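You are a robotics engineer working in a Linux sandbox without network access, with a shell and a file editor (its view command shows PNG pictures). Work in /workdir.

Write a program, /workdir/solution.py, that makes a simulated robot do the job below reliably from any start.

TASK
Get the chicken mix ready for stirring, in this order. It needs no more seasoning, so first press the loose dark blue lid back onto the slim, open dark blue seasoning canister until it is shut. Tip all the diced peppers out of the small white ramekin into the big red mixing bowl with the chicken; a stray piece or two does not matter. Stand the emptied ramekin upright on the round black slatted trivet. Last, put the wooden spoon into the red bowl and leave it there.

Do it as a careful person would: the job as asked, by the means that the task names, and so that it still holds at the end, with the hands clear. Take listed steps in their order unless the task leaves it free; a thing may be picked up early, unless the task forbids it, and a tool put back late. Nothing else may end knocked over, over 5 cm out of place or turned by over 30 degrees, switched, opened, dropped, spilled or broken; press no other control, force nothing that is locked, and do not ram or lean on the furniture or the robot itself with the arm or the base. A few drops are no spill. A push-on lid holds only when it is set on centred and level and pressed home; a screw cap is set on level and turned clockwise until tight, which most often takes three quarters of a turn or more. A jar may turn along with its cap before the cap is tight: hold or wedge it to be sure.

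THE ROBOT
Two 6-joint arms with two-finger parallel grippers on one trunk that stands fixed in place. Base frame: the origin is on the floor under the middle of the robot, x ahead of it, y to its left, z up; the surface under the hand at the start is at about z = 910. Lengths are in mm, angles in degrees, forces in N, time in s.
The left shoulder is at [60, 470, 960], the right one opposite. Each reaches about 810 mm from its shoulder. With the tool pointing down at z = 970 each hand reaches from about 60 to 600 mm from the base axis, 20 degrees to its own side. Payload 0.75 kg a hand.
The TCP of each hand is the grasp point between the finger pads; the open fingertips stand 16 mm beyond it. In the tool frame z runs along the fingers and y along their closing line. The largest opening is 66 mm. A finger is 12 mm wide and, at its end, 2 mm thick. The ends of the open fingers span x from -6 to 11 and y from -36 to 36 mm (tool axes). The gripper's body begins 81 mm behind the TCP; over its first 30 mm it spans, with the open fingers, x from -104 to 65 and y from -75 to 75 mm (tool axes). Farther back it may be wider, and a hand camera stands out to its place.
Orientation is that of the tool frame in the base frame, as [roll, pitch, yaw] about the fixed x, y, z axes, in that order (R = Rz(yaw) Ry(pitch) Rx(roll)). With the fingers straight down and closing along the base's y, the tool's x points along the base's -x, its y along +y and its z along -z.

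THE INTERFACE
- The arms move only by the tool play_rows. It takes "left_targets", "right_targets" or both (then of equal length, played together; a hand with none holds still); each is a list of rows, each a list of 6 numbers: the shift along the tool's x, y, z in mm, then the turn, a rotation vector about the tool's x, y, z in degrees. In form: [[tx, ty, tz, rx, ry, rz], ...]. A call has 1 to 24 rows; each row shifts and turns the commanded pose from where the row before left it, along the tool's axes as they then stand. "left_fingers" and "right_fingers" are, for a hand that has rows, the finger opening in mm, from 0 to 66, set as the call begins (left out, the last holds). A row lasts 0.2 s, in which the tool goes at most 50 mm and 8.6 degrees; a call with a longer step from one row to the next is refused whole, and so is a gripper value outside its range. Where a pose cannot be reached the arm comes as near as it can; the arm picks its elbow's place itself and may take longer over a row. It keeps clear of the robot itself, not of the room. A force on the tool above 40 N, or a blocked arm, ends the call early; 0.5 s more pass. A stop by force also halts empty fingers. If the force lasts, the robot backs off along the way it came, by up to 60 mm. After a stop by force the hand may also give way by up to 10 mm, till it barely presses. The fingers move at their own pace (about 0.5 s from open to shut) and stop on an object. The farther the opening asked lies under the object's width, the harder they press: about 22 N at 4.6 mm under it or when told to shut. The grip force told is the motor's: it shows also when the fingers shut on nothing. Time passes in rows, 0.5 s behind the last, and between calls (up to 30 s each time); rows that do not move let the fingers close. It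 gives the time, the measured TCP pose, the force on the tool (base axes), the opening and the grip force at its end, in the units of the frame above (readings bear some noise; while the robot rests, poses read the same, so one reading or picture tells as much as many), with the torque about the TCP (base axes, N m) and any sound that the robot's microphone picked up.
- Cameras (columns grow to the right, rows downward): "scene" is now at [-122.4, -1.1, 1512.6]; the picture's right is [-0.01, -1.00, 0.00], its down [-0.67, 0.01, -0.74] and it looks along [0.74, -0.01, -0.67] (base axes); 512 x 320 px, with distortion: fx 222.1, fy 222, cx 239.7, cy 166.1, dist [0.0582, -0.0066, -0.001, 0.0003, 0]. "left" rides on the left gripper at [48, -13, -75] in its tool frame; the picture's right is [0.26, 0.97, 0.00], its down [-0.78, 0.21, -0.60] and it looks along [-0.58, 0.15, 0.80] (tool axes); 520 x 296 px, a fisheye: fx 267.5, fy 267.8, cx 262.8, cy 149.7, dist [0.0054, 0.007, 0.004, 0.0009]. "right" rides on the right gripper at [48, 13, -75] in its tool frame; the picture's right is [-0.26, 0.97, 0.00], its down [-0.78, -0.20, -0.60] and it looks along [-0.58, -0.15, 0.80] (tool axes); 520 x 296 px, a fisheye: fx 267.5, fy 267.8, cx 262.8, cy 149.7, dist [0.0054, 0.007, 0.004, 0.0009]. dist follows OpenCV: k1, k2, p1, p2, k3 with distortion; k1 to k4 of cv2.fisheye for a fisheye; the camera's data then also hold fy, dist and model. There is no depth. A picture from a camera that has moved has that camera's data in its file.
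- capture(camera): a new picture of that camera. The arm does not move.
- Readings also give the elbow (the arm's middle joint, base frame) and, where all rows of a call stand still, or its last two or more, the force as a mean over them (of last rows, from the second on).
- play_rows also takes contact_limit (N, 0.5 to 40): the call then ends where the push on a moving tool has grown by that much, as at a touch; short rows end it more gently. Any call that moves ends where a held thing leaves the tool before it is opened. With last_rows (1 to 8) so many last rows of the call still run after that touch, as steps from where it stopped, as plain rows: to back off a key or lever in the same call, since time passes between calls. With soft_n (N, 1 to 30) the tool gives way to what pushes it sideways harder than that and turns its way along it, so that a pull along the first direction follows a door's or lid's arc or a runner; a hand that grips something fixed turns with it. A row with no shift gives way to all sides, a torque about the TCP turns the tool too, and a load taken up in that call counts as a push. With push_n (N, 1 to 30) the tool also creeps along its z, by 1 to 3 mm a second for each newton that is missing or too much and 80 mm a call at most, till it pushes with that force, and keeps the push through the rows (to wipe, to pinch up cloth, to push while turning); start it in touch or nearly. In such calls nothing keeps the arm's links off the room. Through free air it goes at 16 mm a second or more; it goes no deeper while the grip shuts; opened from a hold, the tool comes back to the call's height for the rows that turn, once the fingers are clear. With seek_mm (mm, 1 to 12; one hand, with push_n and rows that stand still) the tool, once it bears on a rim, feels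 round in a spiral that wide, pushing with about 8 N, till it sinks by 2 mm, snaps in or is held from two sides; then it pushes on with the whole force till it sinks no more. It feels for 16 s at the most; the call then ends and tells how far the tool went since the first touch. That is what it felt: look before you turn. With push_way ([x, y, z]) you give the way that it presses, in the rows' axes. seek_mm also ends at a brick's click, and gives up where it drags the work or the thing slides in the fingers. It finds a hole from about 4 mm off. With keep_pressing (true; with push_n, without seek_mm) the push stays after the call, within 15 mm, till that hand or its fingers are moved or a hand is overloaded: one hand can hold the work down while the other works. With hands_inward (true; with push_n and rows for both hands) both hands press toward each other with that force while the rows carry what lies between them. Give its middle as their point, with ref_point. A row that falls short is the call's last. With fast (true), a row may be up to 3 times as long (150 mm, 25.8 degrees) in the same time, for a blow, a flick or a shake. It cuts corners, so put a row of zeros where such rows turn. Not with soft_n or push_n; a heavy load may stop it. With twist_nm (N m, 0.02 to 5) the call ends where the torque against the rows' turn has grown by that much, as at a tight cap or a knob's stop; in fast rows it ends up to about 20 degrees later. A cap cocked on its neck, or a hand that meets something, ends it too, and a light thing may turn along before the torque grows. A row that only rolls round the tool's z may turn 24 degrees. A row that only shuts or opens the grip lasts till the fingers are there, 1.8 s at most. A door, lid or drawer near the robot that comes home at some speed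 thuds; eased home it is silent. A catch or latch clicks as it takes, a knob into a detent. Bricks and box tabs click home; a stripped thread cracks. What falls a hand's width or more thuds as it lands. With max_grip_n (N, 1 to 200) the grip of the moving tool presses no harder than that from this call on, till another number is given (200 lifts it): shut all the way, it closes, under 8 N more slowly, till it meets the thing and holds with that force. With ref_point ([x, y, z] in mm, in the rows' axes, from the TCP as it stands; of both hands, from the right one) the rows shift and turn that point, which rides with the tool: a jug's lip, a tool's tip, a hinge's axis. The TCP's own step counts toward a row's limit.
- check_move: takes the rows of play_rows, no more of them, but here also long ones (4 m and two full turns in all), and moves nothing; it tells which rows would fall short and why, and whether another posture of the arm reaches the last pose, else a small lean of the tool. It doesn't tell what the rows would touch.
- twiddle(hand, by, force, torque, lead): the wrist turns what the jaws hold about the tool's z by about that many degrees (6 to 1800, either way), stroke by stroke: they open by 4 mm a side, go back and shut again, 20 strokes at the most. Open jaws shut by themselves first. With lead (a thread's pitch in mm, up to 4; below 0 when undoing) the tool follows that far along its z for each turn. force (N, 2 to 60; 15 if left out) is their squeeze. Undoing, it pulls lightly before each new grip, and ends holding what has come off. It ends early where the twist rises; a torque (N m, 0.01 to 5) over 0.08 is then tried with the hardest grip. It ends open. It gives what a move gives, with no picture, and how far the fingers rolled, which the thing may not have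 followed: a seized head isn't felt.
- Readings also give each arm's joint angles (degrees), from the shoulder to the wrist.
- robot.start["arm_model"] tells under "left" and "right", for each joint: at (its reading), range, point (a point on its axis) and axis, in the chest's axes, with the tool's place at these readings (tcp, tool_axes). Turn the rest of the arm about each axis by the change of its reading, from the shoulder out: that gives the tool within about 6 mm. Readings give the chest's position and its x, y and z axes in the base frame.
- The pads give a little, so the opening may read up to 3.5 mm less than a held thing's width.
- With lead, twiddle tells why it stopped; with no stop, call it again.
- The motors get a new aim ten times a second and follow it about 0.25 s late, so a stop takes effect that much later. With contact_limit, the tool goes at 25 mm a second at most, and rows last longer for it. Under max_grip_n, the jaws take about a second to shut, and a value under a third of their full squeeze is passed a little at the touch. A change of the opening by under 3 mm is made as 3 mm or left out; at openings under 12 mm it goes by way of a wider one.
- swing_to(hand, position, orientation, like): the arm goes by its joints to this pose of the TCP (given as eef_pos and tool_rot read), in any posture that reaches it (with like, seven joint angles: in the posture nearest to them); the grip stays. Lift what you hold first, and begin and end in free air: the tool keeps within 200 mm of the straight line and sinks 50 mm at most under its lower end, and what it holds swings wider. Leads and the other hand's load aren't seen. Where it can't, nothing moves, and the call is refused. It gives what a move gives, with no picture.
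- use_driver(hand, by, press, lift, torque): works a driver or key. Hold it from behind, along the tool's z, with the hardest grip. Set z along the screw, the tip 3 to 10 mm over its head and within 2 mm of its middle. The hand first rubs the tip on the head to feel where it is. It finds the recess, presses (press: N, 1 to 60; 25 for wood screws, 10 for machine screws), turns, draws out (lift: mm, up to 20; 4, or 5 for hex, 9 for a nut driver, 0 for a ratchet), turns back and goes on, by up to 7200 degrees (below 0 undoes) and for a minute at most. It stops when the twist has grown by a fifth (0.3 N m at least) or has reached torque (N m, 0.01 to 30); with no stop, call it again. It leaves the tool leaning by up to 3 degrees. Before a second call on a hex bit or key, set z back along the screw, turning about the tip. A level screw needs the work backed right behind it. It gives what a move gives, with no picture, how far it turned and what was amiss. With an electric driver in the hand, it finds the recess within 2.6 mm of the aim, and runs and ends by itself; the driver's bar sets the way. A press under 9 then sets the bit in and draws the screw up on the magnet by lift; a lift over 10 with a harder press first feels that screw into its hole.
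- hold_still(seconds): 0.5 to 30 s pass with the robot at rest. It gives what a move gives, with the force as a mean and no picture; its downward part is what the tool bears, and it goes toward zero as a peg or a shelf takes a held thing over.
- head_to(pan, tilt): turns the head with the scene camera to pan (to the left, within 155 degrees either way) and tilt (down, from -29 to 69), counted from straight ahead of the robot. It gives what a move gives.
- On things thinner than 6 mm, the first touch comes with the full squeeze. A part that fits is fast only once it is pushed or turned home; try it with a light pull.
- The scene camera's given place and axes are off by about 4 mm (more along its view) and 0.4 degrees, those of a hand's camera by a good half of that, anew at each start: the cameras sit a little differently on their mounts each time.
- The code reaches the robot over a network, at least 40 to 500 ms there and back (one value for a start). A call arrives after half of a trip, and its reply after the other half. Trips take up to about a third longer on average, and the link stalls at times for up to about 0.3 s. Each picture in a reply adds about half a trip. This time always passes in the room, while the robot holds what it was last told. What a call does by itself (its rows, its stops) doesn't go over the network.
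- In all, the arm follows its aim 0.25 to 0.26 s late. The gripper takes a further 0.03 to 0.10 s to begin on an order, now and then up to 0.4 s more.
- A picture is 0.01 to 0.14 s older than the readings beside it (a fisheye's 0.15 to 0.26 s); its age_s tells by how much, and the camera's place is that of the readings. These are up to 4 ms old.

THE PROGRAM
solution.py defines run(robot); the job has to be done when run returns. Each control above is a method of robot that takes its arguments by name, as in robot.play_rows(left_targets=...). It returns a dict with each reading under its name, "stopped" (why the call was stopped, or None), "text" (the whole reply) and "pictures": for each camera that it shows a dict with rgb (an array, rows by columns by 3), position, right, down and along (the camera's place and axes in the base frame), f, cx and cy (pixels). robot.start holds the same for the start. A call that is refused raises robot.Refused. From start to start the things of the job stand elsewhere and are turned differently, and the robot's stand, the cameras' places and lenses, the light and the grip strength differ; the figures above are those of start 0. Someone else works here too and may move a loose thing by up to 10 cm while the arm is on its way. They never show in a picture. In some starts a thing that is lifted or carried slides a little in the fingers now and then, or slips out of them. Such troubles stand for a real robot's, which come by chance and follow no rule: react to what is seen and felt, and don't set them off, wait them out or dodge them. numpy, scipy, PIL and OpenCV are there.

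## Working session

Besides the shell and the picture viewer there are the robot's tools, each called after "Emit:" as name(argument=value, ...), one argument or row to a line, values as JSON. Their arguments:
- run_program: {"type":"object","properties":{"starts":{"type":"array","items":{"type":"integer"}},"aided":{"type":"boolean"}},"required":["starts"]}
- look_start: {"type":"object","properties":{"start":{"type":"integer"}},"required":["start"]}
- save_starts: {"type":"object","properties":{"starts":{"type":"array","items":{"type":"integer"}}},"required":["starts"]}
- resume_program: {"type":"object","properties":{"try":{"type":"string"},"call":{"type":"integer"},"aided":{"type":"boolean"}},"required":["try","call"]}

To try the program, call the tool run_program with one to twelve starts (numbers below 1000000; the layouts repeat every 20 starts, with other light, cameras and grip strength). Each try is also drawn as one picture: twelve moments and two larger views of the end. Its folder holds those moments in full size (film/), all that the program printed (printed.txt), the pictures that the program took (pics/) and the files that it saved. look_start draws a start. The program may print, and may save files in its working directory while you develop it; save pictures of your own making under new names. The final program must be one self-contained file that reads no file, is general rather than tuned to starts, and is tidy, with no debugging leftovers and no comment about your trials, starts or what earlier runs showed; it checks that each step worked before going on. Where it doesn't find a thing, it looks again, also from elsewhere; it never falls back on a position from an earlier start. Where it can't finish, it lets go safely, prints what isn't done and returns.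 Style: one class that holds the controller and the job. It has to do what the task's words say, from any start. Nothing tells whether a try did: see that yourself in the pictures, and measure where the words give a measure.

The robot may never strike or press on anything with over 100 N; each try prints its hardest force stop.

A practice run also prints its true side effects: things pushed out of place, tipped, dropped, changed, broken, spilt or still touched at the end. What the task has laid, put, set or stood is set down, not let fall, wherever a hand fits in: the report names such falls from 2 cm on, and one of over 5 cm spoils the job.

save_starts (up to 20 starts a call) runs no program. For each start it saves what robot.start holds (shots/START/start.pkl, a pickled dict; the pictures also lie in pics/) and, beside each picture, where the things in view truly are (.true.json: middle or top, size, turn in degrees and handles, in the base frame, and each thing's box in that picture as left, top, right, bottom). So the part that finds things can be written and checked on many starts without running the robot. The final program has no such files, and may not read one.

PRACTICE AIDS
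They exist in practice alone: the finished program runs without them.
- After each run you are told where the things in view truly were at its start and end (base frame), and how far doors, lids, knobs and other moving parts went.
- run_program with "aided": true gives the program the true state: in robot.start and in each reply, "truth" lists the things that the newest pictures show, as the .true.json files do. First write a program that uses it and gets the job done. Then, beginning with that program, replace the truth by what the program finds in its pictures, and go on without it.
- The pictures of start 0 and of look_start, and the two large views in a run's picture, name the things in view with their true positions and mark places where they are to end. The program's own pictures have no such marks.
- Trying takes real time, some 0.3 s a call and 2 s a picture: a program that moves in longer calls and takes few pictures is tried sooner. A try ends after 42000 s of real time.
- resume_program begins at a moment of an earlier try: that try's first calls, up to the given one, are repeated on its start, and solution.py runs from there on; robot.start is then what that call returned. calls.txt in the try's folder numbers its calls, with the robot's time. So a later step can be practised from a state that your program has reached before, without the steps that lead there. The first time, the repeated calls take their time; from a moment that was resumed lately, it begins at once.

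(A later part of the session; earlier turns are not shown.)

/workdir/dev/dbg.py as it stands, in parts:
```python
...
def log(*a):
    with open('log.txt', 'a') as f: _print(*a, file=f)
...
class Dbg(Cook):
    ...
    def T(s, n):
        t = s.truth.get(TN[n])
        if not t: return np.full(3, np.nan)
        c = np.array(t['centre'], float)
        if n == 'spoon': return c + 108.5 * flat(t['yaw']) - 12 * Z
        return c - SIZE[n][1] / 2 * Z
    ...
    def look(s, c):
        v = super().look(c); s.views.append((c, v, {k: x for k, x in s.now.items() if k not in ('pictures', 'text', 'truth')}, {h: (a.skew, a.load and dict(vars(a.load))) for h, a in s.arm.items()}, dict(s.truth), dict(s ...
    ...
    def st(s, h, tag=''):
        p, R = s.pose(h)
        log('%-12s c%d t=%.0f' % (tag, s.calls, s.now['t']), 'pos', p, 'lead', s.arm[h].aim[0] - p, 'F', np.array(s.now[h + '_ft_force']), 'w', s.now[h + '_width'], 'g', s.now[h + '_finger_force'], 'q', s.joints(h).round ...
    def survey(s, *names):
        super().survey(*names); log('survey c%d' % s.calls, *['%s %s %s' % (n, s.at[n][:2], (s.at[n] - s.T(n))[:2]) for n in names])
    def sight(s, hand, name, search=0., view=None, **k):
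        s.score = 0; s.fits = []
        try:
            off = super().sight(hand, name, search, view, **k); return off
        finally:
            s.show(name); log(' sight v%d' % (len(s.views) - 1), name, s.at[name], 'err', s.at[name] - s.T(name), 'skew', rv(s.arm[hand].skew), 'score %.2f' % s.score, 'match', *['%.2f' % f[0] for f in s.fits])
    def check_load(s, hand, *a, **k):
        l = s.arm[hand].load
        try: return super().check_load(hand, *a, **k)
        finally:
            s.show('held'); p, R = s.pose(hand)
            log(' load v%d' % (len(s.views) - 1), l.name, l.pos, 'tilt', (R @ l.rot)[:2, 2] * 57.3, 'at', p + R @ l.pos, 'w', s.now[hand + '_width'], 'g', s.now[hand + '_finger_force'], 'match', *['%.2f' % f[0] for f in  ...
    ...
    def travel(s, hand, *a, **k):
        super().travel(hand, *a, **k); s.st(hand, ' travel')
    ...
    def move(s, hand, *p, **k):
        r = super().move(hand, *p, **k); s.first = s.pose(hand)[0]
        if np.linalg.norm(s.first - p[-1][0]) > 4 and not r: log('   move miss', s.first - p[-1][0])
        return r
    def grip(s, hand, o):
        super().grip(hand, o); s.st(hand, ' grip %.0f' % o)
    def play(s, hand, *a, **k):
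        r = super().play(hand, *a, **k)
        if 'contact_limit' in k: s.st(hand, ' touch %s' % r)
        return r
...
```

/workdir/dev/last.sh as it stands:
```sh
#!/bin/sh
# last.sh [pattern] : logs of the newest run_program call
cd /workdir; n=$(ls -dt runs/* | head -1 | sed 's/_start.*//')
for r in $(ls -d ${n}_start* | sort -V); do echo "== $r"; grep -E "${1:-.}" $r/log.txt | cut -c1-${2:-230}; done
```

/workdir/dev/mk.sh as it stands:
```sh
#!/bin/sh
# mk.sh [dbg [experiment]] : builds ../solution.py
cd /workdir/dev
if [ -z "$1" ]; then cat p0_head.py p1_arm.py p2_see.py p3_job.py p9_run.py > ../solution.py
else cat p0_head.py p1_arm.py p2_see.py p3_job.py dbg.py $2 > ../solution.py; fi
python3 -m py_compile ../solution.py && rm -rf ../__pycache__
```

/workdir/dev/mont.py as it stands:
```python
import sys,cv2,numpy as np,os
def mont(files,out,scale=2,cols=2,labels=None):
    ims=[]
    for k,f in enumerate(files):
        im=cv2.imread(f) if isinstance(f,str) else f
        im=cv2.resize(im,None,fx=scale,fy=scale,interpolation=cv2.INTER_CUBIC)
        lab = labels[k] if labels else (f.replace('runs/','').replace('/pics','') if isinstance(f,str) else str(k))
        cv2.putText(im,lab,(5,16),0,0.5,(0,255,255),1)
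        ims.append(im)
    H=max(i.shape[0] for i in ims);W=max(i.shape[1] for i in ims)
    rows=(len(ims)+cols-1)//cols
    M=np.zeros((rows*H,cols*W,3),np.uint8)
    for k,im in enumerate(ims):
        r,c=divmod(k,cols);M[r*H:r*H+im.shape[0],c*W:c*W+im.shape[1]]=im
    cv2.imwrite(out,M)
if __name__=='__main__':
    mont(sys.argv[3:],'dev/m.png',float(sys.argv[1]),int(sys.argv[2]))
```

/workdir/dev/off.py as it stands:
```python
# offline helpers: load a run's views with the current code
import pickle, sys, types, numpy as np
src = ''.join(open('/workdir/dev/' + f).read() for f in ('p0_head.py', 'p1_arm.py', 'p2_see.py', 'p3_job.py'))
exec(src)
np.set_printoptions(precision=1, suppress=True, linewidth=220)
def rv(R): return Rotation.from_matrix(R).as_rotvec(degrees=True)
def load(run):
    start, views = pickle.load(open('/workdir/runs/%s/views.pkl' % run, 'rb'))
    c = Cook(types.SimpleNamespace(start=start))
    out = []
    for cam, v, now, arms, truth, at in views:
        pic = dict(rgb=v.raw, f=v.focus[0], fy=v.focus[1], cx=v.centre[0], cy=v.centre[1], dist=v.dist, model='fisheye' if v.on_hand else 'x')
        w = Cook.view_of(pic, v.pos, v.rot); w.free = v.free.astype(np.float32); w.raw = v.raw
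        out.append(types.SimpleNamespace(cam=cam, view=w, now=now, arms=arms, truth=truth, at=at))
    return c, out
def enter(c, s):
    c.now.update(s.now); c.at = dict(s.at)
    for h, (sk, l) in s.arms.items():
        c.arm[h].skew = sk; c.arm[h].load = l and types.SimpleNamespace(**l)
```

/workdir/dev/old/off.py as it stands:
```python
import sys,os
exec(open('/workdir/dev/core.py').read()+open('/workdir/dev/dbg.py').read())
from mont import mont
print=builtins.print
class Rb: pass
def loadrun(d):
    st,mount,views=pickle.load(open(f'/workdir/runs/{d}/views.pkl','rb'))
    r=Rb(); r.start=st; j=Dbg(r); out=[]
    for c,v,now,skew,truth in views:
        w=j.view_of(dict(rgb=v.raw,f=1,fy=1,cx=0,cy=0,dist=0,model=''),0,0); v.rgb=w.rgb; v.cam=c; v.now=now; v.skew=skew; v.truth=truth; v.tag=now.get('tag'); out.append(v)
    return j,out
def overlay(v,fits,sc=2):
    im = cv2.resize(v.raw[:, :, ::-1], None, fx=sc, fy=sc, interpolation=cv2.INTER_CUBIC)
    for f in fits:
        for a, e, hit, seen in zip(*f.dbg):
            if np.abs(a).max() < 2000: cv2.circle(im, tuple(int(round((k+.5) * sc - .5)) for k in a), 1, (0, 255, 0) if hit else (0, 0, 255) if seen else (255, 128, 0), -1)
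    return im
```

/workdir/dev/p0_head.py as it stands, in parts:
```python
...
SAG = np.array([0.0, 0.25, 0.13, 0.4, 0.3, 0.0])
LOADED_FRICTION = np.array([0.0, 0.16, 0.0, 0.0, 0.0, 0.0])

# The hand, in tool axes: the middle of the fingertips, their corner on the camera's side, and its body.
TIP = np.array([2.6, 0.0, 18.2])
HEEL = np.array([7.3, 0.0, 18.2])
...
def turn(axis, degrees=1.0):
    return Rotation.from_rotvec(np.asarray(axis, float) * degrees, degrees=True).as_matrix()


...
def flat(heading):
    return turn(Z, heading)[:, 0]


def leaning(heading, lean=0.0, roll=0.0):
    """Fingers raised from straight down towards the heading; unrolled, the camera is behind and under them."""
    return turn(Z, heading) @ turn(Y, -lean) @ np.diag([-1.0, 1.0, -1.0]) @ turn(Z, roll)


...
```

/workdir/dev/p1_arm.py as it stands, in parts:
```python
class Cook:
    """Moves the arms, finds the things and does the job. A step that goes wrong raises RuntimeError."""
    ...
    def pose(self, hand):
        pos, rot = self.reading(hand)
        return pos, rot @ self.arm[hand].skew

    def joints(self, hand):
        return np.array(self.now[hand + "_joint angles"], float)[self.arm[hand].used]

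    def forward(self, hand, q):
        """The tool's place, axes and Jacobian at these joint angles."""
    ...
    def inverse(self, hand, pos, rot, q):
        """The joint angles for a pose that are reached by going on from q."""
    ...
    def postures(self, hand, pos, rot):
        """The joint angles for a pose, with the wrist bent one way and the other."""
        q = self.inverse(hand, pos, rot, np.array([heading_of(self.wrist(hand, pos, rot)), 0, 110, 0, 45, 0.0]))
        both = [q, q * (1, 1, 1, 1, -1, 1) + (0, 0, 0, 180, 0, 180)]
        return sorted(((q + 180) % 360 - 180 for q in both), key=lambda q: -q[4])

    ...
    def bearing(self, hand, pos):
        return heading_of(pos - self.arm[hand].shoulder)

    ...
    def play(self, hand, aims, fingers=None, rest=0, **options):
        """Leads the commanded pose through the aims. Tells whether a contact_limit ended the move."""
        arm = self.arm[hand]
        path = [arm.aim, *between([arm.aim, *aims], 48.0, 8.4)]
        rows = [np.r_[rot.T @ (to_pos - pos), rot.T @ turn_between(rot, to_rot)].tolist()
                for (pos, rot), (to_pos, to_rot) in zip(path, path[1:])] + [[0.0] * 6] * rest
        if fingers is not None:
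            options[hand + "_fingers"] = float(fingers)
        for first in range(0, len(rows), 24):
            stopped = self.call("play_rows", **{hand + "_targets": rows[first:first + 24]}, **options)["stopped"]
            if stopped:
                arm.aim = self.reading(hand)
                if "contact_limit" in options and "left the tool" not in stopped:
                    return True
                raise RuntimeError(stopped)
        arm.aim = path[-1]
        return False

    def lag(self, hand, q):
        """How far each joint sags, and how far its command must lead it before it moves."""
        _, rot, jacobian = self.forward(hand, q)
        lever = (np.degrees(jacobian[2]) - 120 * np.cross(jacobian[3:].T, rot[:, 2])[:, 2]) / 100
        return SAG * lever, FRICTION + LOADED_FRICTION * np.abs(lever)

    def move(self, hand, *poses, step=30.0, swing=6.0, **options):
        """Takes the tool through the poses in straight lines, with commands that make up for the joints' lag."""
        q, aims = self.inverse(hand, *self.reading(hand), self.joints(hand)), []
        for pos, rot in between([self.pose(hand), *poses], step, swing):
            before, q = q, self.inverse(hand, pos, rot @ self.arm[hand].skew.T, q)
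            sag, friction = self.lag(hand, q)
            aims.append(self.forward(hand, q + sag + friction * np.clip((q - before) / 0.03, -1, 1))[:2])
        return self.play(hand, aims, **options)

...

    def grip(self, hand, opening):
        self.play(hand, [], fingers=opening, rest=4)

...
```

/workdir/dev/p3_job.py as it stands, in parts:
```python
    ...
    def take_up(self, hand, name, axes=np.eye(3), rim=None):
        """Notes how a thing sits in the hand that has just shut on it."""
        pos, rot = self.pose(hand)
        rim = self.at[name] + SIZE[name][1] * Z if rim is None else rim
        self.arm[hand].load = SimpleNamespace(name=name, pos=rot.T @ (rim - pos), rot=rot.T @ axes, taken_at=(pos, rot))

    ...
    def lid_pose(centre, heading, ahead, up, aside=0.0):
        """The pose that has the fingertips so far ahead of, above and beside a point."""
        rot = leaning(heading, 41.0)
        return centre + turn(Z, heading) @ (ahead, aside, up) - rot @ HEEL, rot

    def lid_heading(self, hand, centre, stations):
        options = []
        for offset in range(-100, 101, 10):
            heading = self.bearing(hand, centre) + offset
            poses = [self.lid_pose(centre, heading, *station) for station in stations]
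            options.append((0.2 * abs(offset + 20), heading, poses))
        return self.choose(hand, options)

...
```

```bash
cd /workdir; grep -E "RES|grip|sight|load" runs/018_start3/log.txt | cut -c1-150 | sed -n '13,60p' | grep -v "score 0.00" | cut -c1-135; tail -22 runs/018_start0/log.txt | grep -E "RES|sight|grip|load|STOP" | cut -c1-200; python3 dev/mont.py 0.5 3 $(ls runs/018_start0/d*.jpg | tail -3) $(ls runs/018_start9/d*.jpg | tail -3)
```

```text
 grip 66     c62 t=57 pos [ 363.8 -375.5  936.3] lead [ -5.   -3.7 -11.4] F [ 2.7  3.9 16.9] w 65.5 g 0.0 q [ 39 -15 145 -66  40  98]
 sight v8 lid [ 350.8 -373.5  917.3] err [7.8 7.5 6.8] skew [-2.9  4.5  2.6] score 0.85 match 1.00 1.00 1.00 1.00
 grip 62     c77 t=70 pos [ 359.3 -374.8  937.1] lead [ 1.3  1.2 -1. ] F [-5.1  1.8  7. ] w 65.1 g 13.2 q [ 40 -16 145 -64  41  97]
RES down12 [-3.1, -1.2, 7.7] (66.0, 0.0) (65.1, 13.2) stopped in row 3 (right hand): the held thing left the tool; the commanded pose i
 grip 66     c79 t=74 pos [ 358.3 -375.   958.6] lead [0. 0. 0.] F [-2.6  2.1  2. ] w 66.0 g 0.1 q [ 40 -19 142 -59  44  89]
 sight v10 lid [ 344.5 -373.2  917. ] err [9.5 6.8 6.5] skew [-3.   4.6  2.7] score 0.91 match 0.81 0.80 1.00 1.00
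 grip 62     c97 t=90 pos [ 350.4 -372.5  942.8] lead [ -5.9  -2.3 -13.7] F [-5.3  2.9 23.9] w 64.4 g 4.0 q [ 42 -18 146 -64  43  97]
 load v12 lid [13.7  0.2  3. ] tilt [-0.6 -0.5] at [ 344.1 -369.9  959.2] w 63.0 g 0.0 match 0.20 0.10 | true lid [333.0, -380.0, 914.0
RES down9 [-8.9, 2.6, 23.5] (66.0, 0.0) (64.4, 4.0) the lid has slipped
 grip 66     c100 t=92 pos [ 352.4 -371.6  971.3] lead [0.5 0.8 7.4] F [ 3.1  0.  -8.8] w 66.0 g 0.0 q [ 42 -22 143 -59  45  89]
 sight v13 lid [ 343.2 -373.6  916.9] err [10.2  6.4  6.4] skew [-2.9  4.7  2.6] score 0.91 match 1.00 1.00 1.00 1.00
 grip 62     c116 t=106 pos [ 345.5 -374.5  937.2] lead [-1.2 -0.6 -3. ] F [-4.6 -6.1  4.2] w 64.9 g 12.6 q [ 42 -18 146 -64  43  98]
 load v15 lid [15.2 -0.2  2.6] tilt [-0.8 -0.4] at [ 337.1 -372.1  953. ] w 64.6 g 13.0 match 0.98 0.98 | true lid [327.0, -378.0, 941.
RES diag F [-4.4, -1.5, 4.1] (66.0, 0.0) (64.9, 12.6) lifted 64.6 13.0 [15.2 -0.2  2.6] [-0.2 -0.1] [-6.  2. 27.]
 grip 66     c123 t=114 pos [ 363.7 -375.8  936.1] lead [ -5.6  -5.2 -10.9] F [ 4.4  1.9 14. ] w 66.0 g 0.2 q [ 39 -15 145 -66  40  98]
 sight v16 lid [ 351.4 -374.5  917.9] err [8.4 7.5 7.4] skew [-2.9  4.7  2.6] score 0.87 match 1.00 1.00 1.00 1.00
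 grip 62     c146 t=134 pos [ 353.8 -374.7  939.4] lead [ 0.3 -0.3 -5.7] F [-6.9 -2.1  4.9] w 65.5 g 14.8 q [ 40 -17 145 -63  42  96]
RES drag [-7.6, -1.9, 4.5] (66.0, 0.1) (65.5, 14.8) stopped in row 3 (right hand): the held thing left the tool; the commanded pose is 
 grip 66     c148 t=137 pos [ 355.4 -374.1  962. ] lead [0.1 0.  0.1] F [-2.   0.6  0.4] w 66.0 g 0.0 q [ 40 -20 143 -58  44  90]
 sight v18 lid [ 342.9 -372.9  917.3] err [9.9 7.1 6.8] skew [-3.1  4.6  2.8] score 0.96 match 0.80 0.81 1.00 1.00
 grip 62     c183 t=168 pos [ 345.2 -374.4  938.1] lead [0.5 1.9 1.7] F [-5.5 -2.6  0.1] w 63.5 g 7.1 q [ 42 -18 146 -62  43  97]
 load v20 lid [16.7 -0.2  1.4] tilt [-0.6 -0.3] at [ 334.4 -371.3  954.5] w 63.5 g 6.6 match 1.00 1.00 | true lid [324.0, -377.0, 943.0
RES wedge F [-5.9, -5.0, -4.0] (66.0, 0.0) (63.5, 7.1) lifted 63.5 6.6 [16.7 -0.2  1.4] [0.1 0.1] [-9.  3. 29.]
RES wedge [-5.9, -5.0, -4.0] (66.0, 0.0) (63.5, 7.1) stopped in row 1 (right hand): the held thing left the tool; the commanded pose is
 grip 66     c188 t=173 pos [ 366.2 -376.4  936.4] lead [ 0.  -0.2 -0.2] F [ 2.3  1.6 -1.6] w 66.0 g 0.0 q [ 38 -15 144 -66  40  98]
 sight v21 lid [ 351.4 -373.   918.1] err [9.4 8.  7.6] skew [-2.8  4.8  2.5] score 0.87 match 1.00 1.00 1.00 1.00
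 grip 62     c205 t=188 pos [ 358.  -375.1  937.5] lead [-2.7 -1.6 -7. ] F [-0.2  3.6  8.3] w 64.6 g 12.6 q [ 40 -16 145 -64  41  96]
RES down12 [0.0, -2.0, 2.4] (66.0, 0.5) (64.6, 12.6) stopped in row 3 (right hand): the held thing left the tool; the commanded pose is
 grip 66     c207 t=191 pos [ 358.9 -374.4  964. ] lead [0.1 0.1 0.1] F [2.  0.7 1.6] w 66.0 g 0.0 q [ 40 -20 142 -59  44  90]
 sight v23 lid [ 344.7 -373.8  916.8] err [10.7  7.2  6.3] skew [-2.9  4.5  2.6] score 0.93 match 1.00 0.78 1.00 1.00
 grip 62     c225 t=206 pos [ 349.7 -372.8  943.1] lead [ -7.   -2.8 -13.4] F [ 6.1  6.  18.5] w 64.6 g 5.3 q [ 42 -18 146 -64  42  97]
 load v25 lid [13.7  0.3  2.9] tilt [-0.7 -0.5] at [ 341.2 -371.2  959.4] w 62.8 g 0.1 match 0.14 0.00 | true lid [333.0, -381.0, 914.0
RES down9 [5.8, 6.1, 19.3] (65.8, 0.0) (64.6, 5.3) the lid has slipped
 grip 66     c228 t=209 pos [ 349.9 -372.8  972. ] lead [2.3 1.6 7. ] F [ 5.4 -0.6 -7.9] w 65.8 g 0.0 q [ 42 -23 143 -58  46  89]
 sight v26 lid [ 344.5 -373.6  918.2] err [11.5  7.4  7.7] skew [-2.9  4.8  2.6] score 0.87 match 1.00 1.00 1.00 1.00
 grip 62     c244 t=223 pos [ 345.8 -373.3  938.2] lead [1.9 1.1 0.1] F [-6.8 -2.4  1.8] w 63.7 g 5.9 q [ 42 -18 146 -63  43  97]
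 load v28 lid [16.5 -0.4  1.9] tilt [-0.5 -1. ] at [ 336.2 -370.1  953.2] w 63.7 g 5.8 match 0.99 0.99 | true lid [326.0, -376.0, 941.0
RES diag F [-9.5, -4.3, -0.7] (65.8, 0.0) (63.7, 5.9) lifted 63.7 5.8 [16.5 -0.4  1.9] [ 0.1 -0.6] [-7.  5. 27.]
RES diag [-9.5, -4.3, -0.7] (65.8, 0.0) (63.7, 5.9) stopped in row 1 (right hand): the held thing left the tool; the commanded pose is 
 grip 66     c249 t=229 pos [ 366.9 -375.7  936.8] lead [0.  0.2 0.1] F [-2.   0.5 -0.7] w 66.0 g 0.0 q [ 38 -15 144 -67  39  98]
 sight v2 lid [ 335.3 -379.2  907.9] err [-4.7  0.8 -2.6] skew [ 1.4 -0.1 -1.2] score 0.87 match 0.99 0.99 0.99 0.99
 sight v3 lid [ 336.  -380.2  907.6] err [-4.  -0.2 -2.9] skew [ 1.7 -0.4 -1.4] score 0.00 match 0.93 0.93
 grip 62     c20 t=23 pos [ 336.1 -380.5  926.9] lead [-1.3  0.1  2.5] F [5.5 6.8 1. ] w 65.3 g 13.4 q [ 37 -21 148 -55  36  92]
 load v4 lid [14.7 -0.1  3.5] tilt [-0.2  0.4] at [ 326.7 -378.8  939.7] w 65.3 g 13.8 match 0.99 0.99 | true lid [330.0, -379.0, 938.0] tilt 0 yaw -91.0 [ 400. -280.  910.]
RES drag F [9.0, 7.0, 0.6] (65.9, 0.1) (65.3, 13.4) lifted 65.3 13.8 [14.7 -0.1  3.5] [-0.5  0.4] [-10.   1.  24.]
 grip 66     c27 t=31 pos [ 344.7 -381.5  927.1] lead [ 4.2  2.5 -0.7] F [-1.6  2.  -1.6] w 65.9 g 0.1 q [ 35 -20 148 -55  34  90]
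 sight v5 lid [ 335.7 -379.6  905.5] err [ 14.7  -4.6 -24. ] skew [ 1.7 -0.4 -1.4] score 0.00 match 0.07 0.03
    s.move(h, s.lid_pose(s.at['lid'], heading, -5, 22)); s.sight(h, 'lid', 40)
  File "solution.py", line 758, in sight
    off = super().sight(hand, name, search, view, **k); return off
  File "solution.py", line 544, in sight
```

View /workdir/dev/m.png

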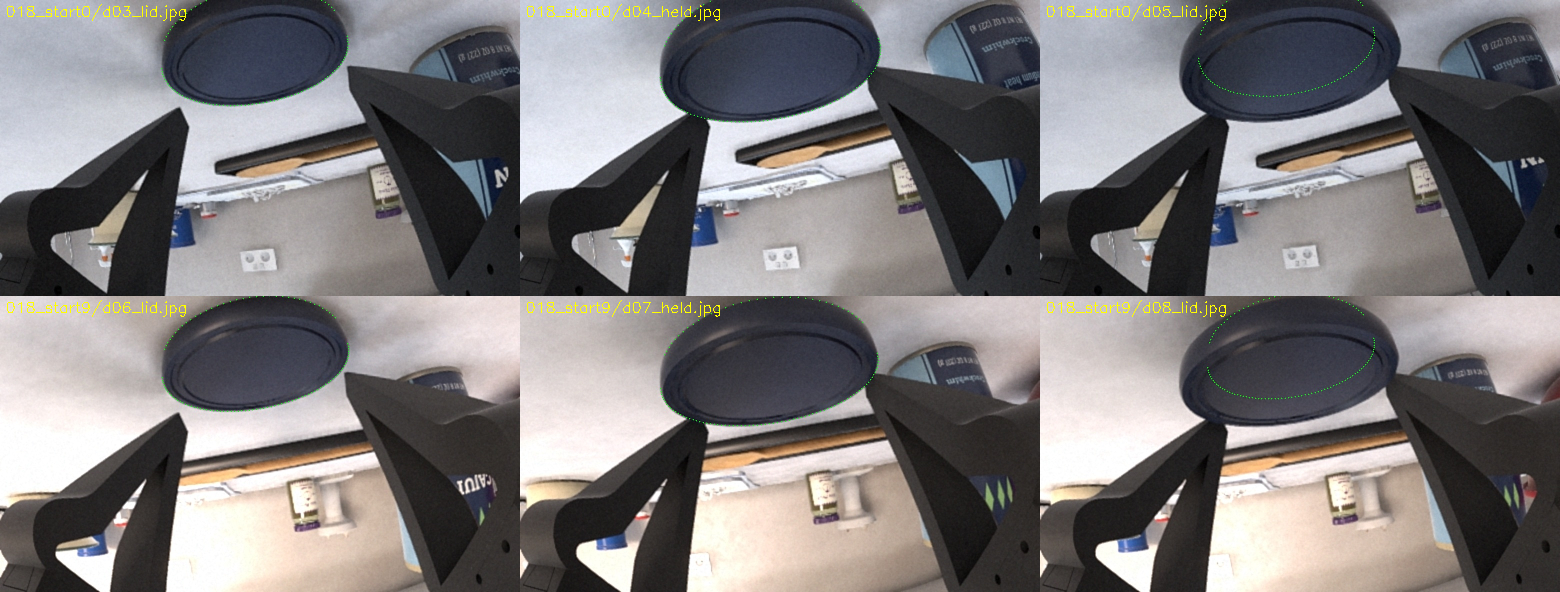

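```bash
cd /workdir; ls runs dev/old; for r in runs/004* runs/005* runs/006* runs/007*; do echo == $r; [ -f $r/log.txt ] && grep -iE "^(RES|TRIAL|=|lean)" $r/log.txt | cut -c1-170 | head -12; done 2>/dev/null | head -70
```

```text
dev/old:
base.py
common.py
core.py
dbg.py
e1.py
e2.py
e3.py
e4.py
e5.py
e6.py
e7.py
e8.py
k1.py
k2.py
k3.py
m0.png
m1.png
m2.png
m3.png
m4.png
off.py
t1.py
t2.py
t3.py
t4.py
t5.py
t6.py
t7.py
t8.py
v1.py
v2.py
v3.py

runs:
002_start0
003_start4
004_start0
004_start6
005_start1
005_start14
005_start9
006_start0
006_start6
007_start0
007_start3
007_start6
008_start0
009_start0
010_start0
010_start6
011_start0
014_start0
014_start15
015_start15
016_start0
016_start15
016_start3
016_start6
017_start0
017_start15
018_start0
018_start3
018_start9
== runs/004_start0
== runs/004_start6
== runs/005_start1
== runs/005_start14
== runs/005_start9
== runs/006_start0
== runs/006_start6
== runs/007_start0
== runs/007_start3
== runs/007_start6
```

```bash
cd /workdir; for r in runs/006_start0 runs/007_start0 runs/007_start3 runs/007_start6; do echo == $r; cat $r/log.txt $r/printed.txt 2>/dev/null | cut -c1-170 | grep -ivE "settle|^ +(sight|view)" | head -14; done; sed -n 1,45p dev/old/e5.py | cut -c1-170
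```

```text
== runs/006_start0
can [-1.2  1.3  0.4] skew [ 2.1 -0.4  0. ] match 0.83 seen 1.00
can [-2.   1.7 -0.3] skew [1.9 0.3 0. ] match 0.93 seen 1.00
can [-1.8  1.9  0.4] skew [ 2.1  0.  -0.5] match 0.94 seen 1.00
lid [-0.8  1.8 -2.7] skew [ 1.6  1.5 -0.5] match 1.00 seen 1.00
lid [-0.6  1.5 -1.3] skew [ 1.5  1.3 -0.5] match 0.99 seen 1.00
skew [ 1.5  1.3 -0.1]
down 1.2 4 t=32 pos [ 317.6 -383.4  932.2] lead [1.4 0.7 6.1] F [ 7.3  3.  -3.8] w 65.9 g 0.1
down 0.8 1 t=33 pos [ 318.3 -382.3  928.7] lead [-2.   0.4 -3.4] F [0.7 0.  8.3] w 65.9 g 0.1
down 1.7 4 t=38 pos [ 322.6 -381.9  926.5] lead [-0.5  0.2  5.8] F [11.   5.3 -1.6] w 65.9 g 0.1
down 0.6 2 t=40 pos [ 328.9 -381.   928.4] lead [2.6 1.7 0.8] F [-12.8  -5.3  -3.7] w 65.9 g 0.1
shut in hand [-14.2   0.1  19. ] up [-0.  0.] match 0.03 w 0.0 g 1.3 true [ 367. -374.  914.] 0 [ 400. -280.  965.]
lift in hand [-14.2   0.1  19. ] up [-0.  0.] match 0.00 w 0.0 g 0.5 true [ 367. -374.  914.] 0 [ 400. -280.  965.]
held in hand [-14.6   0.9  19. ] up [0. 0.] match 0.08 w 0.0 g 0.9 true [ 367. -374.  914.] 0 [ 400. -280.  965.]
cres [-3.   1.8  0.4] skew [ 1.5  1.3 -0.1] match 0.95 seen 0.42
== runs/007_start0
--- force 1.5
lid [-1.2  1.2 -1.2] skew [ 1.7  0.9 -0. ] match 0.97 seen 1.00
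open [-14.5  -0.   18.5] up [0.4 0. ] m 0.99 w 65.9 g 0.2 true [ 343. -380.  914.] 0 z 927.4
shut [-15.   -0.4  18.2] up [ 0.5 -0.1] m 0.97 w 64.8 g 2.7 true [ 343. -381.  914.] 0 z 926.8
lift [-13.6   0.3  18.6] up [1.1 0.1] m 0.16 w 63.8 g 0.1 true [ 340. -383.  914.] 0 z 947.3
--- force 3
lid [-0.2  0.9 -1.5] skew [1.8 1.  0.1] match 0.93 seen 1.00
open [-13.5  -0.2  18.8] up [0.1 0.4] m 0.98 w 65.9 g 0.0 true [ 344. -384.  914.] 0 z 927.5
shut [-13.6  -0.3  18.4] up [0.1 0.5] m 0.98 w 65.3 g 2.2 true [ 344. -384.  914.] 0 z 927.1
lift [-13.8  -0.5  17.9] up [ 0.2 -0.3] m 0.99 w 65.3 g 2.2 true [ 341. -386.  935.] 1 z 948.8
speed 8 [-13.6  -0.4  17.9] up [ 0.6 -0. ] m 0.99 w 65.3 g 2.3 true [ 319. -520.  944.] 1 z 957.7
speed 16 [-13.6  -0.4  18. ] up [ 0.6 -0.1] m 0.99 w 65.3 g 2.3 true [ 320. -519.  944.] 1 z 957.4
speed 30 [-13.6  -0.4  18. ] up [ 0.6 -0.1] m 0.99 w 65.3 g 2.3 true [ 322. -521.  945.] 1 z 958.4
--- force 5
== runs/007_start3
--- force 1.5
lid [ 4.9 -3.8 -1.4] skew [-5.4  1.4  0. ] match 0.95 seen 1.00
open [-14.2   0.3  17.7] up [0.2 0.1] m 0.86 w 66.0 g 0.1 true [ 345. -380.  914.] 0 z 926.6
shut [-14.4   0.1  17.6] up [0.  0.1] m 0.90 w 65.1 g 3.3 true [ 345. -380.  914.] 0 z 926.5
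lift [-14.8  -0.   17.5] up [-0.1 -0.1] m 0.98 w 65.1 g 2.7 true [ 343. -381.  935.] 1 z 948.3
speed 8 [-14.5   0.   17.4] up [ 0.4 -0. ] m 0.99 w 65.1 g 3.2 true [ 325. -515.  946.] 3 z 958.5
speed 16 [-14.5   0.   17.4] up [ 0.4 -0. ] m 0.99 w 65.1 g 3.2 true [ 324. -515.  945.] 3 z 957.8
speed 30 [-14.5   0.   17.4] up [ 0.4 -0. ] m 0.99 w 65.1 g 2.7 true [ 326. -515.  945.] 3 z 957.8
--- force 3
lid [ 2.3 -4.3 -0.7] skew [-5.3 -0.1 -0. ] match 0.93 seen 0.93
open [-15.1   0.3  18.2] up [0.4 0.4] m 0.88 w 66.0 g 0.1 true [ 327. -456.  914.] 0 z 927.4
shut [-17.7  -0.3  17.5] up [0.5 0.1] m 0.85 w 62.1 g 2.8 true [ 329. -457.  914.] 0 z 926.9
   STOP play_rows stopped in row 4 (right hand): the held thing left the tool; the commanded pose is now the measured one
--- force 5
== runs/007_start6
--- force 1.5
lid [ 2.3 -3.9 -2.4] skew [-1.8 -0.9  0. ] match 0.99 seen 0.93
open [-12.8  -0.2  18.4] up [0.1 0.3] m 0.94 w 66.0 g 0.1 true [ 343. -380.  914.] 0 z 926.4
shut [-12.8  -0.2  18.8] up [0.1 0.4] m 0.95 w 65.6 g 3.1 true [ 345. -380.  914.] 0 z 926.9
lift [-13.   -0.4  18.8] up [-0.4 -0.1] m 0.98 w 65.6 g 2.6 true [ 344. -381.  937.] 1 z 949.9
speed 8 [-12.8  -0.2  18.8] up [-0.   0.3] m 1.00 w 65.6 g 3.6 true [ 320. -518.  944.] 1 z 956.9
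speed 16 [-12.8  -0.2  18.8] up [0.  0.4] m 1.00 w 65.6 g 2.7 true [ 322. -517.  946.] 1 z 958.9
speed 30 [-12.7  -0.2  18.7] up [-0.1  0.4] m 1.00 w 65.6 g 3.0 true [ 322. -517.  946.] 1 z 958.8
--- force 3
lid [ 1.  -1.2 -1.8] skew [-1.9 -1.4 -2.5] match 0.93 seen 1.00
open [-14.7   0.2  18.4] up [ 0.4 -0. ] m 0.89 w 66.0 g 0.1 true [ 327. -459.  914.] 0 z 926.4
shut [-14.9  -0.1  18.3] up [ 0.3 -0. ] m 0.87 w 64.6 g 5.3 true [ 327. -459.  914.] 0 z 926.4
   STOP play_rows stopped in row 4 (right hand): the held thing left the tool; the commanded pose is now the measured one
--- force 5

def leaning(hd, lean): return turn(flat(hd + 90), -lean) @ upright(hd)
def run(robot):
    j = E(robot); h = 'right'
    hd = 0; fw = flat(hd)
    home = j.T('canister lid') * [1, 1, 0] + [0, -80, 0]
    for lean, b, force in ((40, 12, 8), (40, 11, 200), (30, 11, 8)):
        print('--- lean', lean, b, force)
        R = leaning(hd, lean); K = R @ [8.18, 0, 16.74]
        j.look('scene'); lid = j.T('canister lid'); lid[2] = 910; lid0 = lid.copy()
        j.go(lid - 40 * fw + 70 * Z - K, R, fingers=66); lid = j.fix(j.lid_outline, lid, 3, (20, 12, 6, 3, 2), 'lid'); a = (j.pose(h)[0], lid)
        j.go(lid + b * fw + 25 * Z - K, R); lid = j.fix(j.lid_outline, lid, 1, (8, 5, 3, 2), 'lid', c0=lid0); lid = j.yaw(a, (j.pose(h)[0], lid))
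        j.settle(h, lid + b * fw + 13 * Z - K, R, 0.8, 4); lid = j.fix(j.lid_outline, lid, 1, (5, 3, 2), 'lid', c0=lid0)
        for up in (9, 5, 2, 0):
            e = j.settle(h, lid + b * fw + up * Z - K, R, 0.8, 3); j.st(h, 'up %d' % up); print('      K', j.pose(h)[0] + j.pose(h)[1] @ R.T @ K - lid)
        P, Q = j.pose(h); j.c = Q.T @ (lid - P); j.r = Q.T
        def rel(): print('      lid rel K', R @ j.c - K, 'tilt', (R @ j.r)[:2, 2] * 57.3); return True
        j.inhand('open'); rel()
        j.play(h, [j.aim[h]], fingers=0, rest=6, max_grip_n=force)
        if not j.inhand('shut'): j.move(h, j.pose(h)[0] + 50 * Z, R); continue
        rel()
        p = j.pose(h)[0]; q = home + (p[2] + 30) * Z
        ok = not j.move(h, p + 30 * Z, R, step=8) and j.inhand('lift') and rel()
        for step in (12, 30):
            ok = ok and not j.play(h, [(x, R @ j.skew[h].T) for x in (q, q + 100 * Z, q, q - 60 * Y)], step=step) and j.inhand('speed %d' % step) and rel()
        if ok:
            j.go(q - 28 * Z, R, 1, step=8); j.play(h, [j.aim[h]], fingers=66, rest=2); j.move(h, q + 15 * fw, R, step=8); j.st(h, 'left')
    j.save()
```

```bash
cd /workdir/dev; cat > e1.py <<'EOF'
class E(Dbg):
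    def settle(s, *a, **k): Cook.settle(s, *a, **k)
    def lp(s, c, hd, lean, a, u):
        rot = leaning(hd, lean); return c + turn(Z, hd) @ (a, 0, u) - rot @ HEEL, rot
    def run(s):
        s.survey('lid', 'canister', 'bowl'); h = 'right'
        hd, q = s.lid_heading(h, s.at['lid'], [(-50, 55), (22, 0), (7, 0)])
        s.travel(h, *s.lid_pose(s.at['lid'], hd, -50, 55), q, fingers=66)
        s.sight(h, 'lid', 130); home = s.at['lid'].copy()
        for lean, force in VARS:
            a0 = 10.7 + 5.5 * np.tan(np.radians(lean + 11.6))
            s.move(h, s.lp(s.at['lid'], hd, lean, -5, 22)); s.sight(h, 'lid', 60)
            s.settle(h, *s.lp(s.at['lid'], hd, lean, 8, 12), 1.5, 1); s.sight(h, 'lid'); home[2] = s.at['lid'][2]
            t0 = s.T('lid')
            s.settle(h, *s.lp(s.at['lid'], hd, lean, a0 + 5, 4), 1.5, 1)
            s.settle(h, *s.lp(s.at['lid'], hd, lean, a0 + 4, .5), .8, 2)
            s.move(h, s.lp(s.at['lid'], hd, lean, a0 - 7, .5), step=4); miss = s.pose(h)[0] - s.lp(s.at['lid'], hd, lean, a0 - 7, .5)[0]
            if force: s.play(h, [], fingers=0, rest=8, max_grip_n=force)
            else: s.play(h, [], fingers=62.5, rest=4, max_grip_n=200)
            w1 = s.now[h + '_width'], s.now[h + '_finger_force']
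            pos, rot = s.pose(h); stage = 'lift'
            s.take_up(h, 'lid', rim=pos + rot @ HEEL - (a0 - 1) * flat(hd) + 7 * Z)
            try:
                s.move(h, (pos + 15 * Z, rot), step=8); stage = 'carry'
                s.move(h, (pos + 45 * Z, rot), (pos + 45 * Z - 90 * Y, rot), (pos + 15 * Z, rot), step=18); stage = 'check'
                s.check_load(h); l = s.arm[h].load; w2 = s.now[h + '_width'], s.now[h + '_finger_force']; stage = 'down'
                s.settle(h, home + 8.5 * Z - rot @ l.pos, rot, 1.5, 1, step=8); s.at['lid'] = home.copy()
                res = 'ok %s %s rel %s' % (w2, (rot @ l.rot)[:2, 2] * 57.3, turn(Z, -hd) @ rot @ (l.pos - HEEL))
            except RuntimeError as e: res = 'LOST at ' + stage
            s.arm[h].load = None; s.grip(h, 62); s.play(h, [], fingers=66, rest=4, max_grip_n=200); pos, rot = s.pose(h)
            s.move(h, (pos + 4 * flat(hd), rot), (pos + 15 * Z + 6 * flat(hd), rot), step=8); s.look(h)
            if s.T('lid')[2] > 916: res += ' STUCK'; s.move(h, (pos, rot)); s.grip(h, 40); s.grip(h, 66); s.move(h, (pos + 20 * Z, rot))
            log('RES', lean, force, 'miss', miss, w1, res)
VARS = [(41, 0), (25, 0), (10, 0), (41, 5), (25, 5), (10, 5), (25, 0), (10, 0)]
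EXP = E
EOF
./mk.sh dbg e1.py
```

```text
(no output)
```

Emit:
run_program(
  starts=[0,3,9,12],
  aided=true,
)

```text
start 0: the program ran to its end; ended at 63 s after 50 calls; force stops 1, the hardest at 40 N; side effects: seasoning can/cap is still touched; picture: runs/019_start0/film.png
truly, at the start (base frame, mm): seasoning canister middle [400.0, -280.0, 965.0], turned -90.0 degrees; ramekin middle [360.0, 190.0, 939.0], turned -90.0 degrees; mixing bowl middle [400.0, -50.0, 966.0], turned -90.0 degrees; trivet middle [340.0, 360.0, 919.0], turned -90.0 degrees; wooden spoon middle [537.0, -345.0, 922.0], turned -89.0 degrees; canister lid middle [340.0, -380.0, 914.0], turned -90.0 degrees; spoon rest middle [537.0, -335.0, 917.0], turned -89.0 degrees; top worktop unit drawer middle [458.0, 370.0, 780.0], slid to 0.0 (shut 0.0, open 475.0)
truly, at the end (base frame, mm): seasoning canister middle [400.0, -280.0, 965.0], turned -90.0 degrees; ramekin middle [360.0, 190.0, 939.0], turned -90.0 degrees; mixing bowl middle [400.0, -50.0, 966.0], turned -90.0 degrees; trivet middle [340.0, 360.0, 919.0], turned -90.0 degrees; wooden spoon middle [537.0, -345.0, 922.0], turned -89.0 degrees; canister lid middle [333.0, -377.0, 914.0], turned -91.0 degrees; spoon rest middle [537.0, -335.0, 917.0], turned -89.0 degrees; top worktop unit drawer middle [458.0, 370.0, 780.0], slid to 0.0 (shut 0.0, open 475.0); chip bowl middle [580.0, -750.0, 953.0], turned -90.0 degrees; right pan cupboard door middle [259.0, -503.0, 511.0], turned to 0.0 degrees (shut 0.0, open 108.0)
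truly, parts that move: top worktop unit drawer slides from 0 (shut) to 475 (open) mm: 0 at the start, 0 to 0 on the way, 0 at the end; right pan cupboard door turns from 0 (shut) to 108 (open) degrees: 0 at the start, 0 to 0 on the way, 0 at the end

start 3: the program ran to its end; ended at 51 s after 49 calls; force stops 1, the hardest at 40 N; side effects: seasoning can/cap is still touched; picture: runs/019_start3/film.png
truly, at the start (base frame, mm): seasoning canister middle [400.0, -280.0, 965.0], turned -90.0 degrees; ramekin middle [360.0, 190.0, 939.0], turned -90.0 degrees; mixing bowl middle [400.0, -50.0, 966.0], turned -90.0 degrees; trivet middle [340.0, 360.0, 919.0], turned -90.0 degrees; wooden spoon middle [537.0, -345.0, 922.0], turned -89.0 degrees; canister lid middle [340.0, -380.0, 914.0], turned -90.0 degrees; spoon rest middle [537.0, -335.0, 917.0], turned -89.0 degrees; top worktop unit drawer middle [458.0, 370.0, 780.0], slid to 0.0 (shut 0.0, open 475.0)
truly, at the end (base frame, mm): seasoning canister middle [400.0, -280.0, 965.0], turned -90.0 degrees; ramekin middle [360.0, 190.0, 939.0], turned -90.0 degrees; mixing bowl middle [400.0, -50.0, 966.0], turned -90.0 degrees; trivet middle [340.0, 360.0, 919.0], turned -90.0 degrees; wooden spoon middle [537.0, -345.0, 922.0], turned -89.0 degrees; canister lid middle [345.0, -384.0, 915.0], turned -92.0 degrees; spoon rest middle [537.0, -335.0, 917.0], turned -89.0 degrees; top worktop unit drawer middle [458.0, 370.0, 780.0], slid to 0.0 (shut 0.0, open 475.0); chip bowl middle [580.0, -750.0, 953.0], turned -90.0 degrees; right pan cupboard door middle [259.0, -503.0, 511.0], turned to 0.0 degrees (shut 0.0, open 108.0)
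truly, parts that move: top worktop unit drawer slides from 0 (shut) to 475 (open) mm: 0 at the start, 0 to 0 on the way, 0 at the end; right pan cupboard door turns from 0 (shut) to 108 (open) degrees: 0 at the start, 0 to 0 on the way, 0 at the end

start 9: the program ran to its end; ended at 178 s after 147 calls; force stops 0; side effects: none; picture: runs/019_start9/film.png
truly, at the start (base frame, mm): seasoning canister middle [400.0, -230.0, 965.0], turned -90.0 degrees; ramekin middle [360.0, 240.0, 939.0], turned -90.0 degrees; mixing bowl middle [400.0, 0.0, 966.0], turned -90.0 degrees; trivet middle [340.0, 410.0, 919.0], turned -90.0 degrees; wooden spoon middle [537.0, -295.0, 922.0], turned -89.0 degrees; canister lid middle [340.0, -330.0, 914.0], turned -90.0 degrees; spoon rest middle [537.0, -285.0, 917.0], turned -89.0 degrees; top worktop unit drawer middle [458.0, 420.0, 780.0], slid to 0.0 (shut 0.0, open 475.0); chip bowl middle [580.0, -700.0, 953.0], turned -90.0 degrees
truly, at the end (base frame, mm): seasoning canister middle [400.0, -230.0, 965.0], turned -90.0 degrees; ramekin middle [360.0, 240.0, 939.0], turned -90.0 degrees; mixing bowl middle [400.0, 0.0, 966.0], turned -90.0 degrees; trivet middle [340.0, 410.0, 919.0], turned -90.0 degrees; wooden spoon middle [537.0, -295.0, 922.0], turned -89.0 degrees; canister lid middle [220.0, -348.0, 914.0], turned -93.0 degrees; spoon rest middle [537.0, -285.0, 917.0], turned -89.0 degrees; top worktop unit drawer middle [458.0, 420.0, 780.0], slid to 0.0 (shut 0.0, open 475.0)
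truly, parts that move: top worktop unit drawer slides from 0 (shut) to 475 (open) mm: 0 at the start, 0 to 0 on the way, 0 at the end; right pan cupboard door turns from 0 (shut) to 108 (open) degrees: 0 at the start, 0 to 0 on the way, 0 at the end

start 12: the program ran to its end; ended at 175 s after 140 calls; force stops 0; side effects: none; picture: runs/019_start12/film.png
truly, at the start (base frame, mm): seasoning canister middle [400.0, -280.0, 965.0], turned -90.0 degrees; ramekin middle [360.0, 190.0, 939.0], turned -90.0 degrees; mixing bowl middle [400.0, -50.0, 966.0], turned -90.0 degrees; trivet middle [340.0, 360.0, 919.0], turned -90.0 degrees; wooden spoon middle [537.0, -345.0, 922.0], turned -89.0 degrees; canister lid middle [340.0, -380.0, 914.0], turned -90.0 degrees; spoon rest middle [537.0, -335.0, 917.0], turned -89.0 degrees; top worktop unit drawer middle [458.0, 370.0, 780.0], slid to 0.0 (shut 0.0, open 475.0)
truly, at the end (base frame, mm): seasoning canister middle [400.0, -280.0, 965.0], turned -90.0 degrees; ramekin middle [360.0, 190.0, 939.0], turned -90.0 degrees; mixing bowl middle [400.0, -50.0, 966.0], turned -90.0 degrees; trivet middle [340.0, 360.0, 919.0], turned -90.0 degrees; wooden spoon middle [537.0, -345.0, 922.0], turned -89.0 degrees; canister lid middle [341.0, -457.0, 914.0], turned -131.0 degrees; spoon rest middle [537.0, -335.0, 917.0], turned -89.0 degrees; top worktop unit drawer middle [458.0, 370.0, 780.0], slid to 0.0 (shut 0.0, open 475.0); chip bowl middle [580.0, -750.0, 953.0], turned -90.0 degrees
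truly, parts that move: top worktop unit drawer slides from 0 (shut) to 475 (open) mm: 0 at the start, 0 to 0 on the way, 0 at the end; right pan cupboard door turns from 0 (shut) to 108 (open) degrees: 0 at the start, 0 to 0 on the way, 0 at the end
```

```bash
/workdir/dev/last.sh 'RES|Error' 400
```

```text
== runs/019_start0
RES 41 0 miss [ 0.2 -0.   0.4] (65.0, 13.6) ok (65.0, 13.0) [-0.1 -0.2] rel [-15.7  -0.2   6.7]
RES 25 0 miss [1.6 0.6 0.7] (62.1, 0.1) LOST at check
    raise RuntimeError(stopped)
RuntimeError: stopped in row 1 (right hand): the force on the tool passed its limit at 40 N (the readings are from after the stop); the commanded pose is now the measured one
== runs/019_start3
RES 41 0 miss [ 0.2  0.5 -0.1] (65.1, 13.1) ok (65.1, 13.2) [-0.  0.] rel [-15.2   0.1   6.1]
RES 25 0 miss [ 1.8 -0.2 -0.2] (61.2, 0.4) LOST at check
    raise RuntimeError(stopped)
RuntimeError: stopped in row 1 (right hand): the force on the tool passed its limit at 40 N (the readings are from after the stop); the commanded pose is now the measured one
== runs/019_start9
RES 41 0 miss [0.5 0.4 1.1] (64.9, 9.9) ok (64.9, 9.6) [-0.4 -0.1] rel [-15.2   0.2   5.7]
RES 25 0 miss [1.9 0.2 0.7] (62.9, 0.2) LOST at check
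RES 10 0 miss [ 1.5 -0.4  0.2] (62.9, 0.1) LOST at check
RES 41 5 miss [1.5 0.8 1.5] (61.2, 3.0) LOST at lift
RES 25 5 miss [2.1 1.5 6. ] (0.0, 15.6) LOST at check
RES 10 5 miss [2.7 1.8 4.5] (0.7, 0.0) LOST at check
RES 25 0 miss [2.8 1.9 5.1] (60.9, 0.1) LOST at check
RES 10 0 miss [2.1 1.3 4.4] (62.9, 0.0) LOST at check
== runs/019_start12
RES 41 0 miss [0.1 0.2 1.8] (64.6, 16.3) ok (64.6, 16.2) [ 0.3 -0.6] rel [-14.5  -0.1   5.1]
RES 25 0 miss [1.4 1.3 2. ] (62.1, 0.1) LOST at check
RES 10 0 miss [ 0.9  0.2 -0. ] (61.2, 10.5) ok (61.2, 10.6) [0.5 3. ] rel [-14.7   1.    3.8]
RES 41 5 miss [0.1 1.1 0.4] (60.0, 4.2) LOST at lift
RES 25 5 miss [2.7 0.8 4.4] (0.0, 15.2) LOST at check
RES 10 5 miss [3.3 0.4 3.6] (65.3, 7.0) ok (65.3, 6.3) [-0.2  0.3] rel [-11.9  -0.4   3.1]
RES 25 0 miss [2.8 0.8 3.7] (64.4, 16.4) LOST at carry
    raise RuntimeError("the %s can't be made out" % name)
RuntimeError: the lid can't be made out
```

```bash
cd /workdir/dev; cat > t_k.py <<'EOF'
exec(open('off.py').read())
np.set_printoptions(precision=2)
for r in (0,3,6,15):
    start,D=pickle.load(open('../runs/016_start%d/lag.pkl'%r,'rb'))
    c=Cook(types.SimpleNamespace(start=start))
    for h in ('right','left'):
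        d=[x for x in D if x[0]==h]
        A=[];b=[]
        for _,qa,qb,bf,m,qr,rest,F in d:
            sag,fr=c.lag(h,m); J=c.forward(h,m)[2]; J=np.vstack([np.degrees(J[:3])/1000,J[3:]])
            Ji=np.linalg.inv(J.T)[:3]
            A.append(np.hstack([Ji*(qb-m-sag), Ji[:,1:3]*sag[1:3]])); b.append(F)
        A=np.vstack(A); b=np.concatenate(b); x=np.linalg.lstsq(A,b,rcond=None)[0]
        print(r,h,x,'res %.2f'%np.std(A@x-b), 'of %.1f'%np.std(b))
EOF
python3 t_k.py
```

```text
0 right [-0.73 -1.89 -2.36 -0.1   2.07  0.28 -0.44 -0.86] res 4.45 of 7.8
0 left [-0.49 -1.42 -2.49 -0.14  0.93  0.18 -0.8  -0.95] res 3.89 of 5.9
3 right [-0.6  -2.04 -2.58  0.19  1.57  0.24 -0.71 -0.85] res 4.28 of 7.4
3 left [-0.99 -1.69 -2.03 -0.34  1.13  0.55 -0.76 -0.16] res 4.40 of 6.1
6 right [-0.83 -1.68 -3.54  0.23  1.76 -0.05 -0.37 -1.3 ] res 3.23 of 6.6
6 left [-0.67 -2.23 -2.9   0.18  0.58  0.11 -0.77 -0.41] res 3.23 of 6.7
15 right [-0.65 -1.95 -3.23 -0.11  0.53  0.22 -0.64 -1.03] res 2.90 of 7.5
15 left [-0.71 -1.71 -3.67 -0.53  1.28  0.7  -0.4  -0.86] res 3.73 of 6.7
```

```bash
cd /workdir/dev; python3 - <<'EOF'
s=open('p0_head.py').read()
s=s.replace('''LOADED_FRICTION = np.array([0.0, 0.16, 0.0, 0.0, 0.0, 0.0])
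''','''LOADED_FRICTION = np.array([0.0, 0.16, 0.0, 0.0, 0.0, 0.0])
STIFFNESS = np.array([0.75, 4.6, 4.0, 0.18, 0.65, 0.18])  # N m for each degree
''')
open('p0_head.py','w').write(s)
s=open('p1_arm.py').read()
s=s.replace('''"""Leads the commanded pose through the aims. Tells whether a contact_limit ended the move."""''','''"""Leads the commanded pose through the aims."""''')
s=s.replace('''                if "contact_limit" in options and "left the tool" not in stopped:
                    return True
''','').replace('''        arm.aim = path[-1]
        return False
''','''        arm.aim = path[-1]
''').replace("        return self.play(hand, aims, **options)","        self.play(hand, aims, **options)")
s=s.replace('''    def grip(self''','''    def press(self, hand, pos, rot, *forces):
        """With the tool touching at this pose, bends the joints so that it pushes straight down with each force in turn."""
        q = self.inverse(hand, pos, rot @ self.arm[hand].skew.T, self.joints(hand))
        sag, friction = self.lag(hand, q)
        bend = -np.degrees(self.forward(hand, q)[2][2]) / 1000 / STIFFNESS
        self.play(hand, [self.forward(hand, q + sag + force * bend + friction * np.clip(50 * bend, -1, 1))[:2] for force in forces])

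    def grip(self''')
open('p1_arm.py','w').write(s)
EOF
cat > e1.py <<'EOF'
class E(Dbg):
    def run(s):
        h = 'right'
        for p, lean in (((330, -490, 928), 0), ((470, -560, 928), 0), ((330, -500, 928), 20)):
            p = np.array(p, float); rot = leaning(s.bearing(h, p), lean)
            s.travel(h, p + 30 * Z, rot, s.postures(h, p, rot)[0], fingers=0); s.move(h, (p + 10 * Z, rot)); s.move(h, (p + 6 * Z, rot)); s.st(h, 'RES free')
            s.move(h, (p - 4 * Z, rot), step=3); s.st(h, 'RES touch'); p[2] = s.pose(h)[0][2]
            for f in (5, 10, 20, 27):
                s.press(h, p, rot, f - 2, f); s.st(h, 'RES %d' % f)
            s.press(h, p, rot, 15, 5); s.move(h, (p + 30 * Z, rot)); log('RES after', s.pose(h)[0] - p - 30 * Z)
EXP = E
EOF
./mk.sh dbg e1.py
```

```text
(no output)
```

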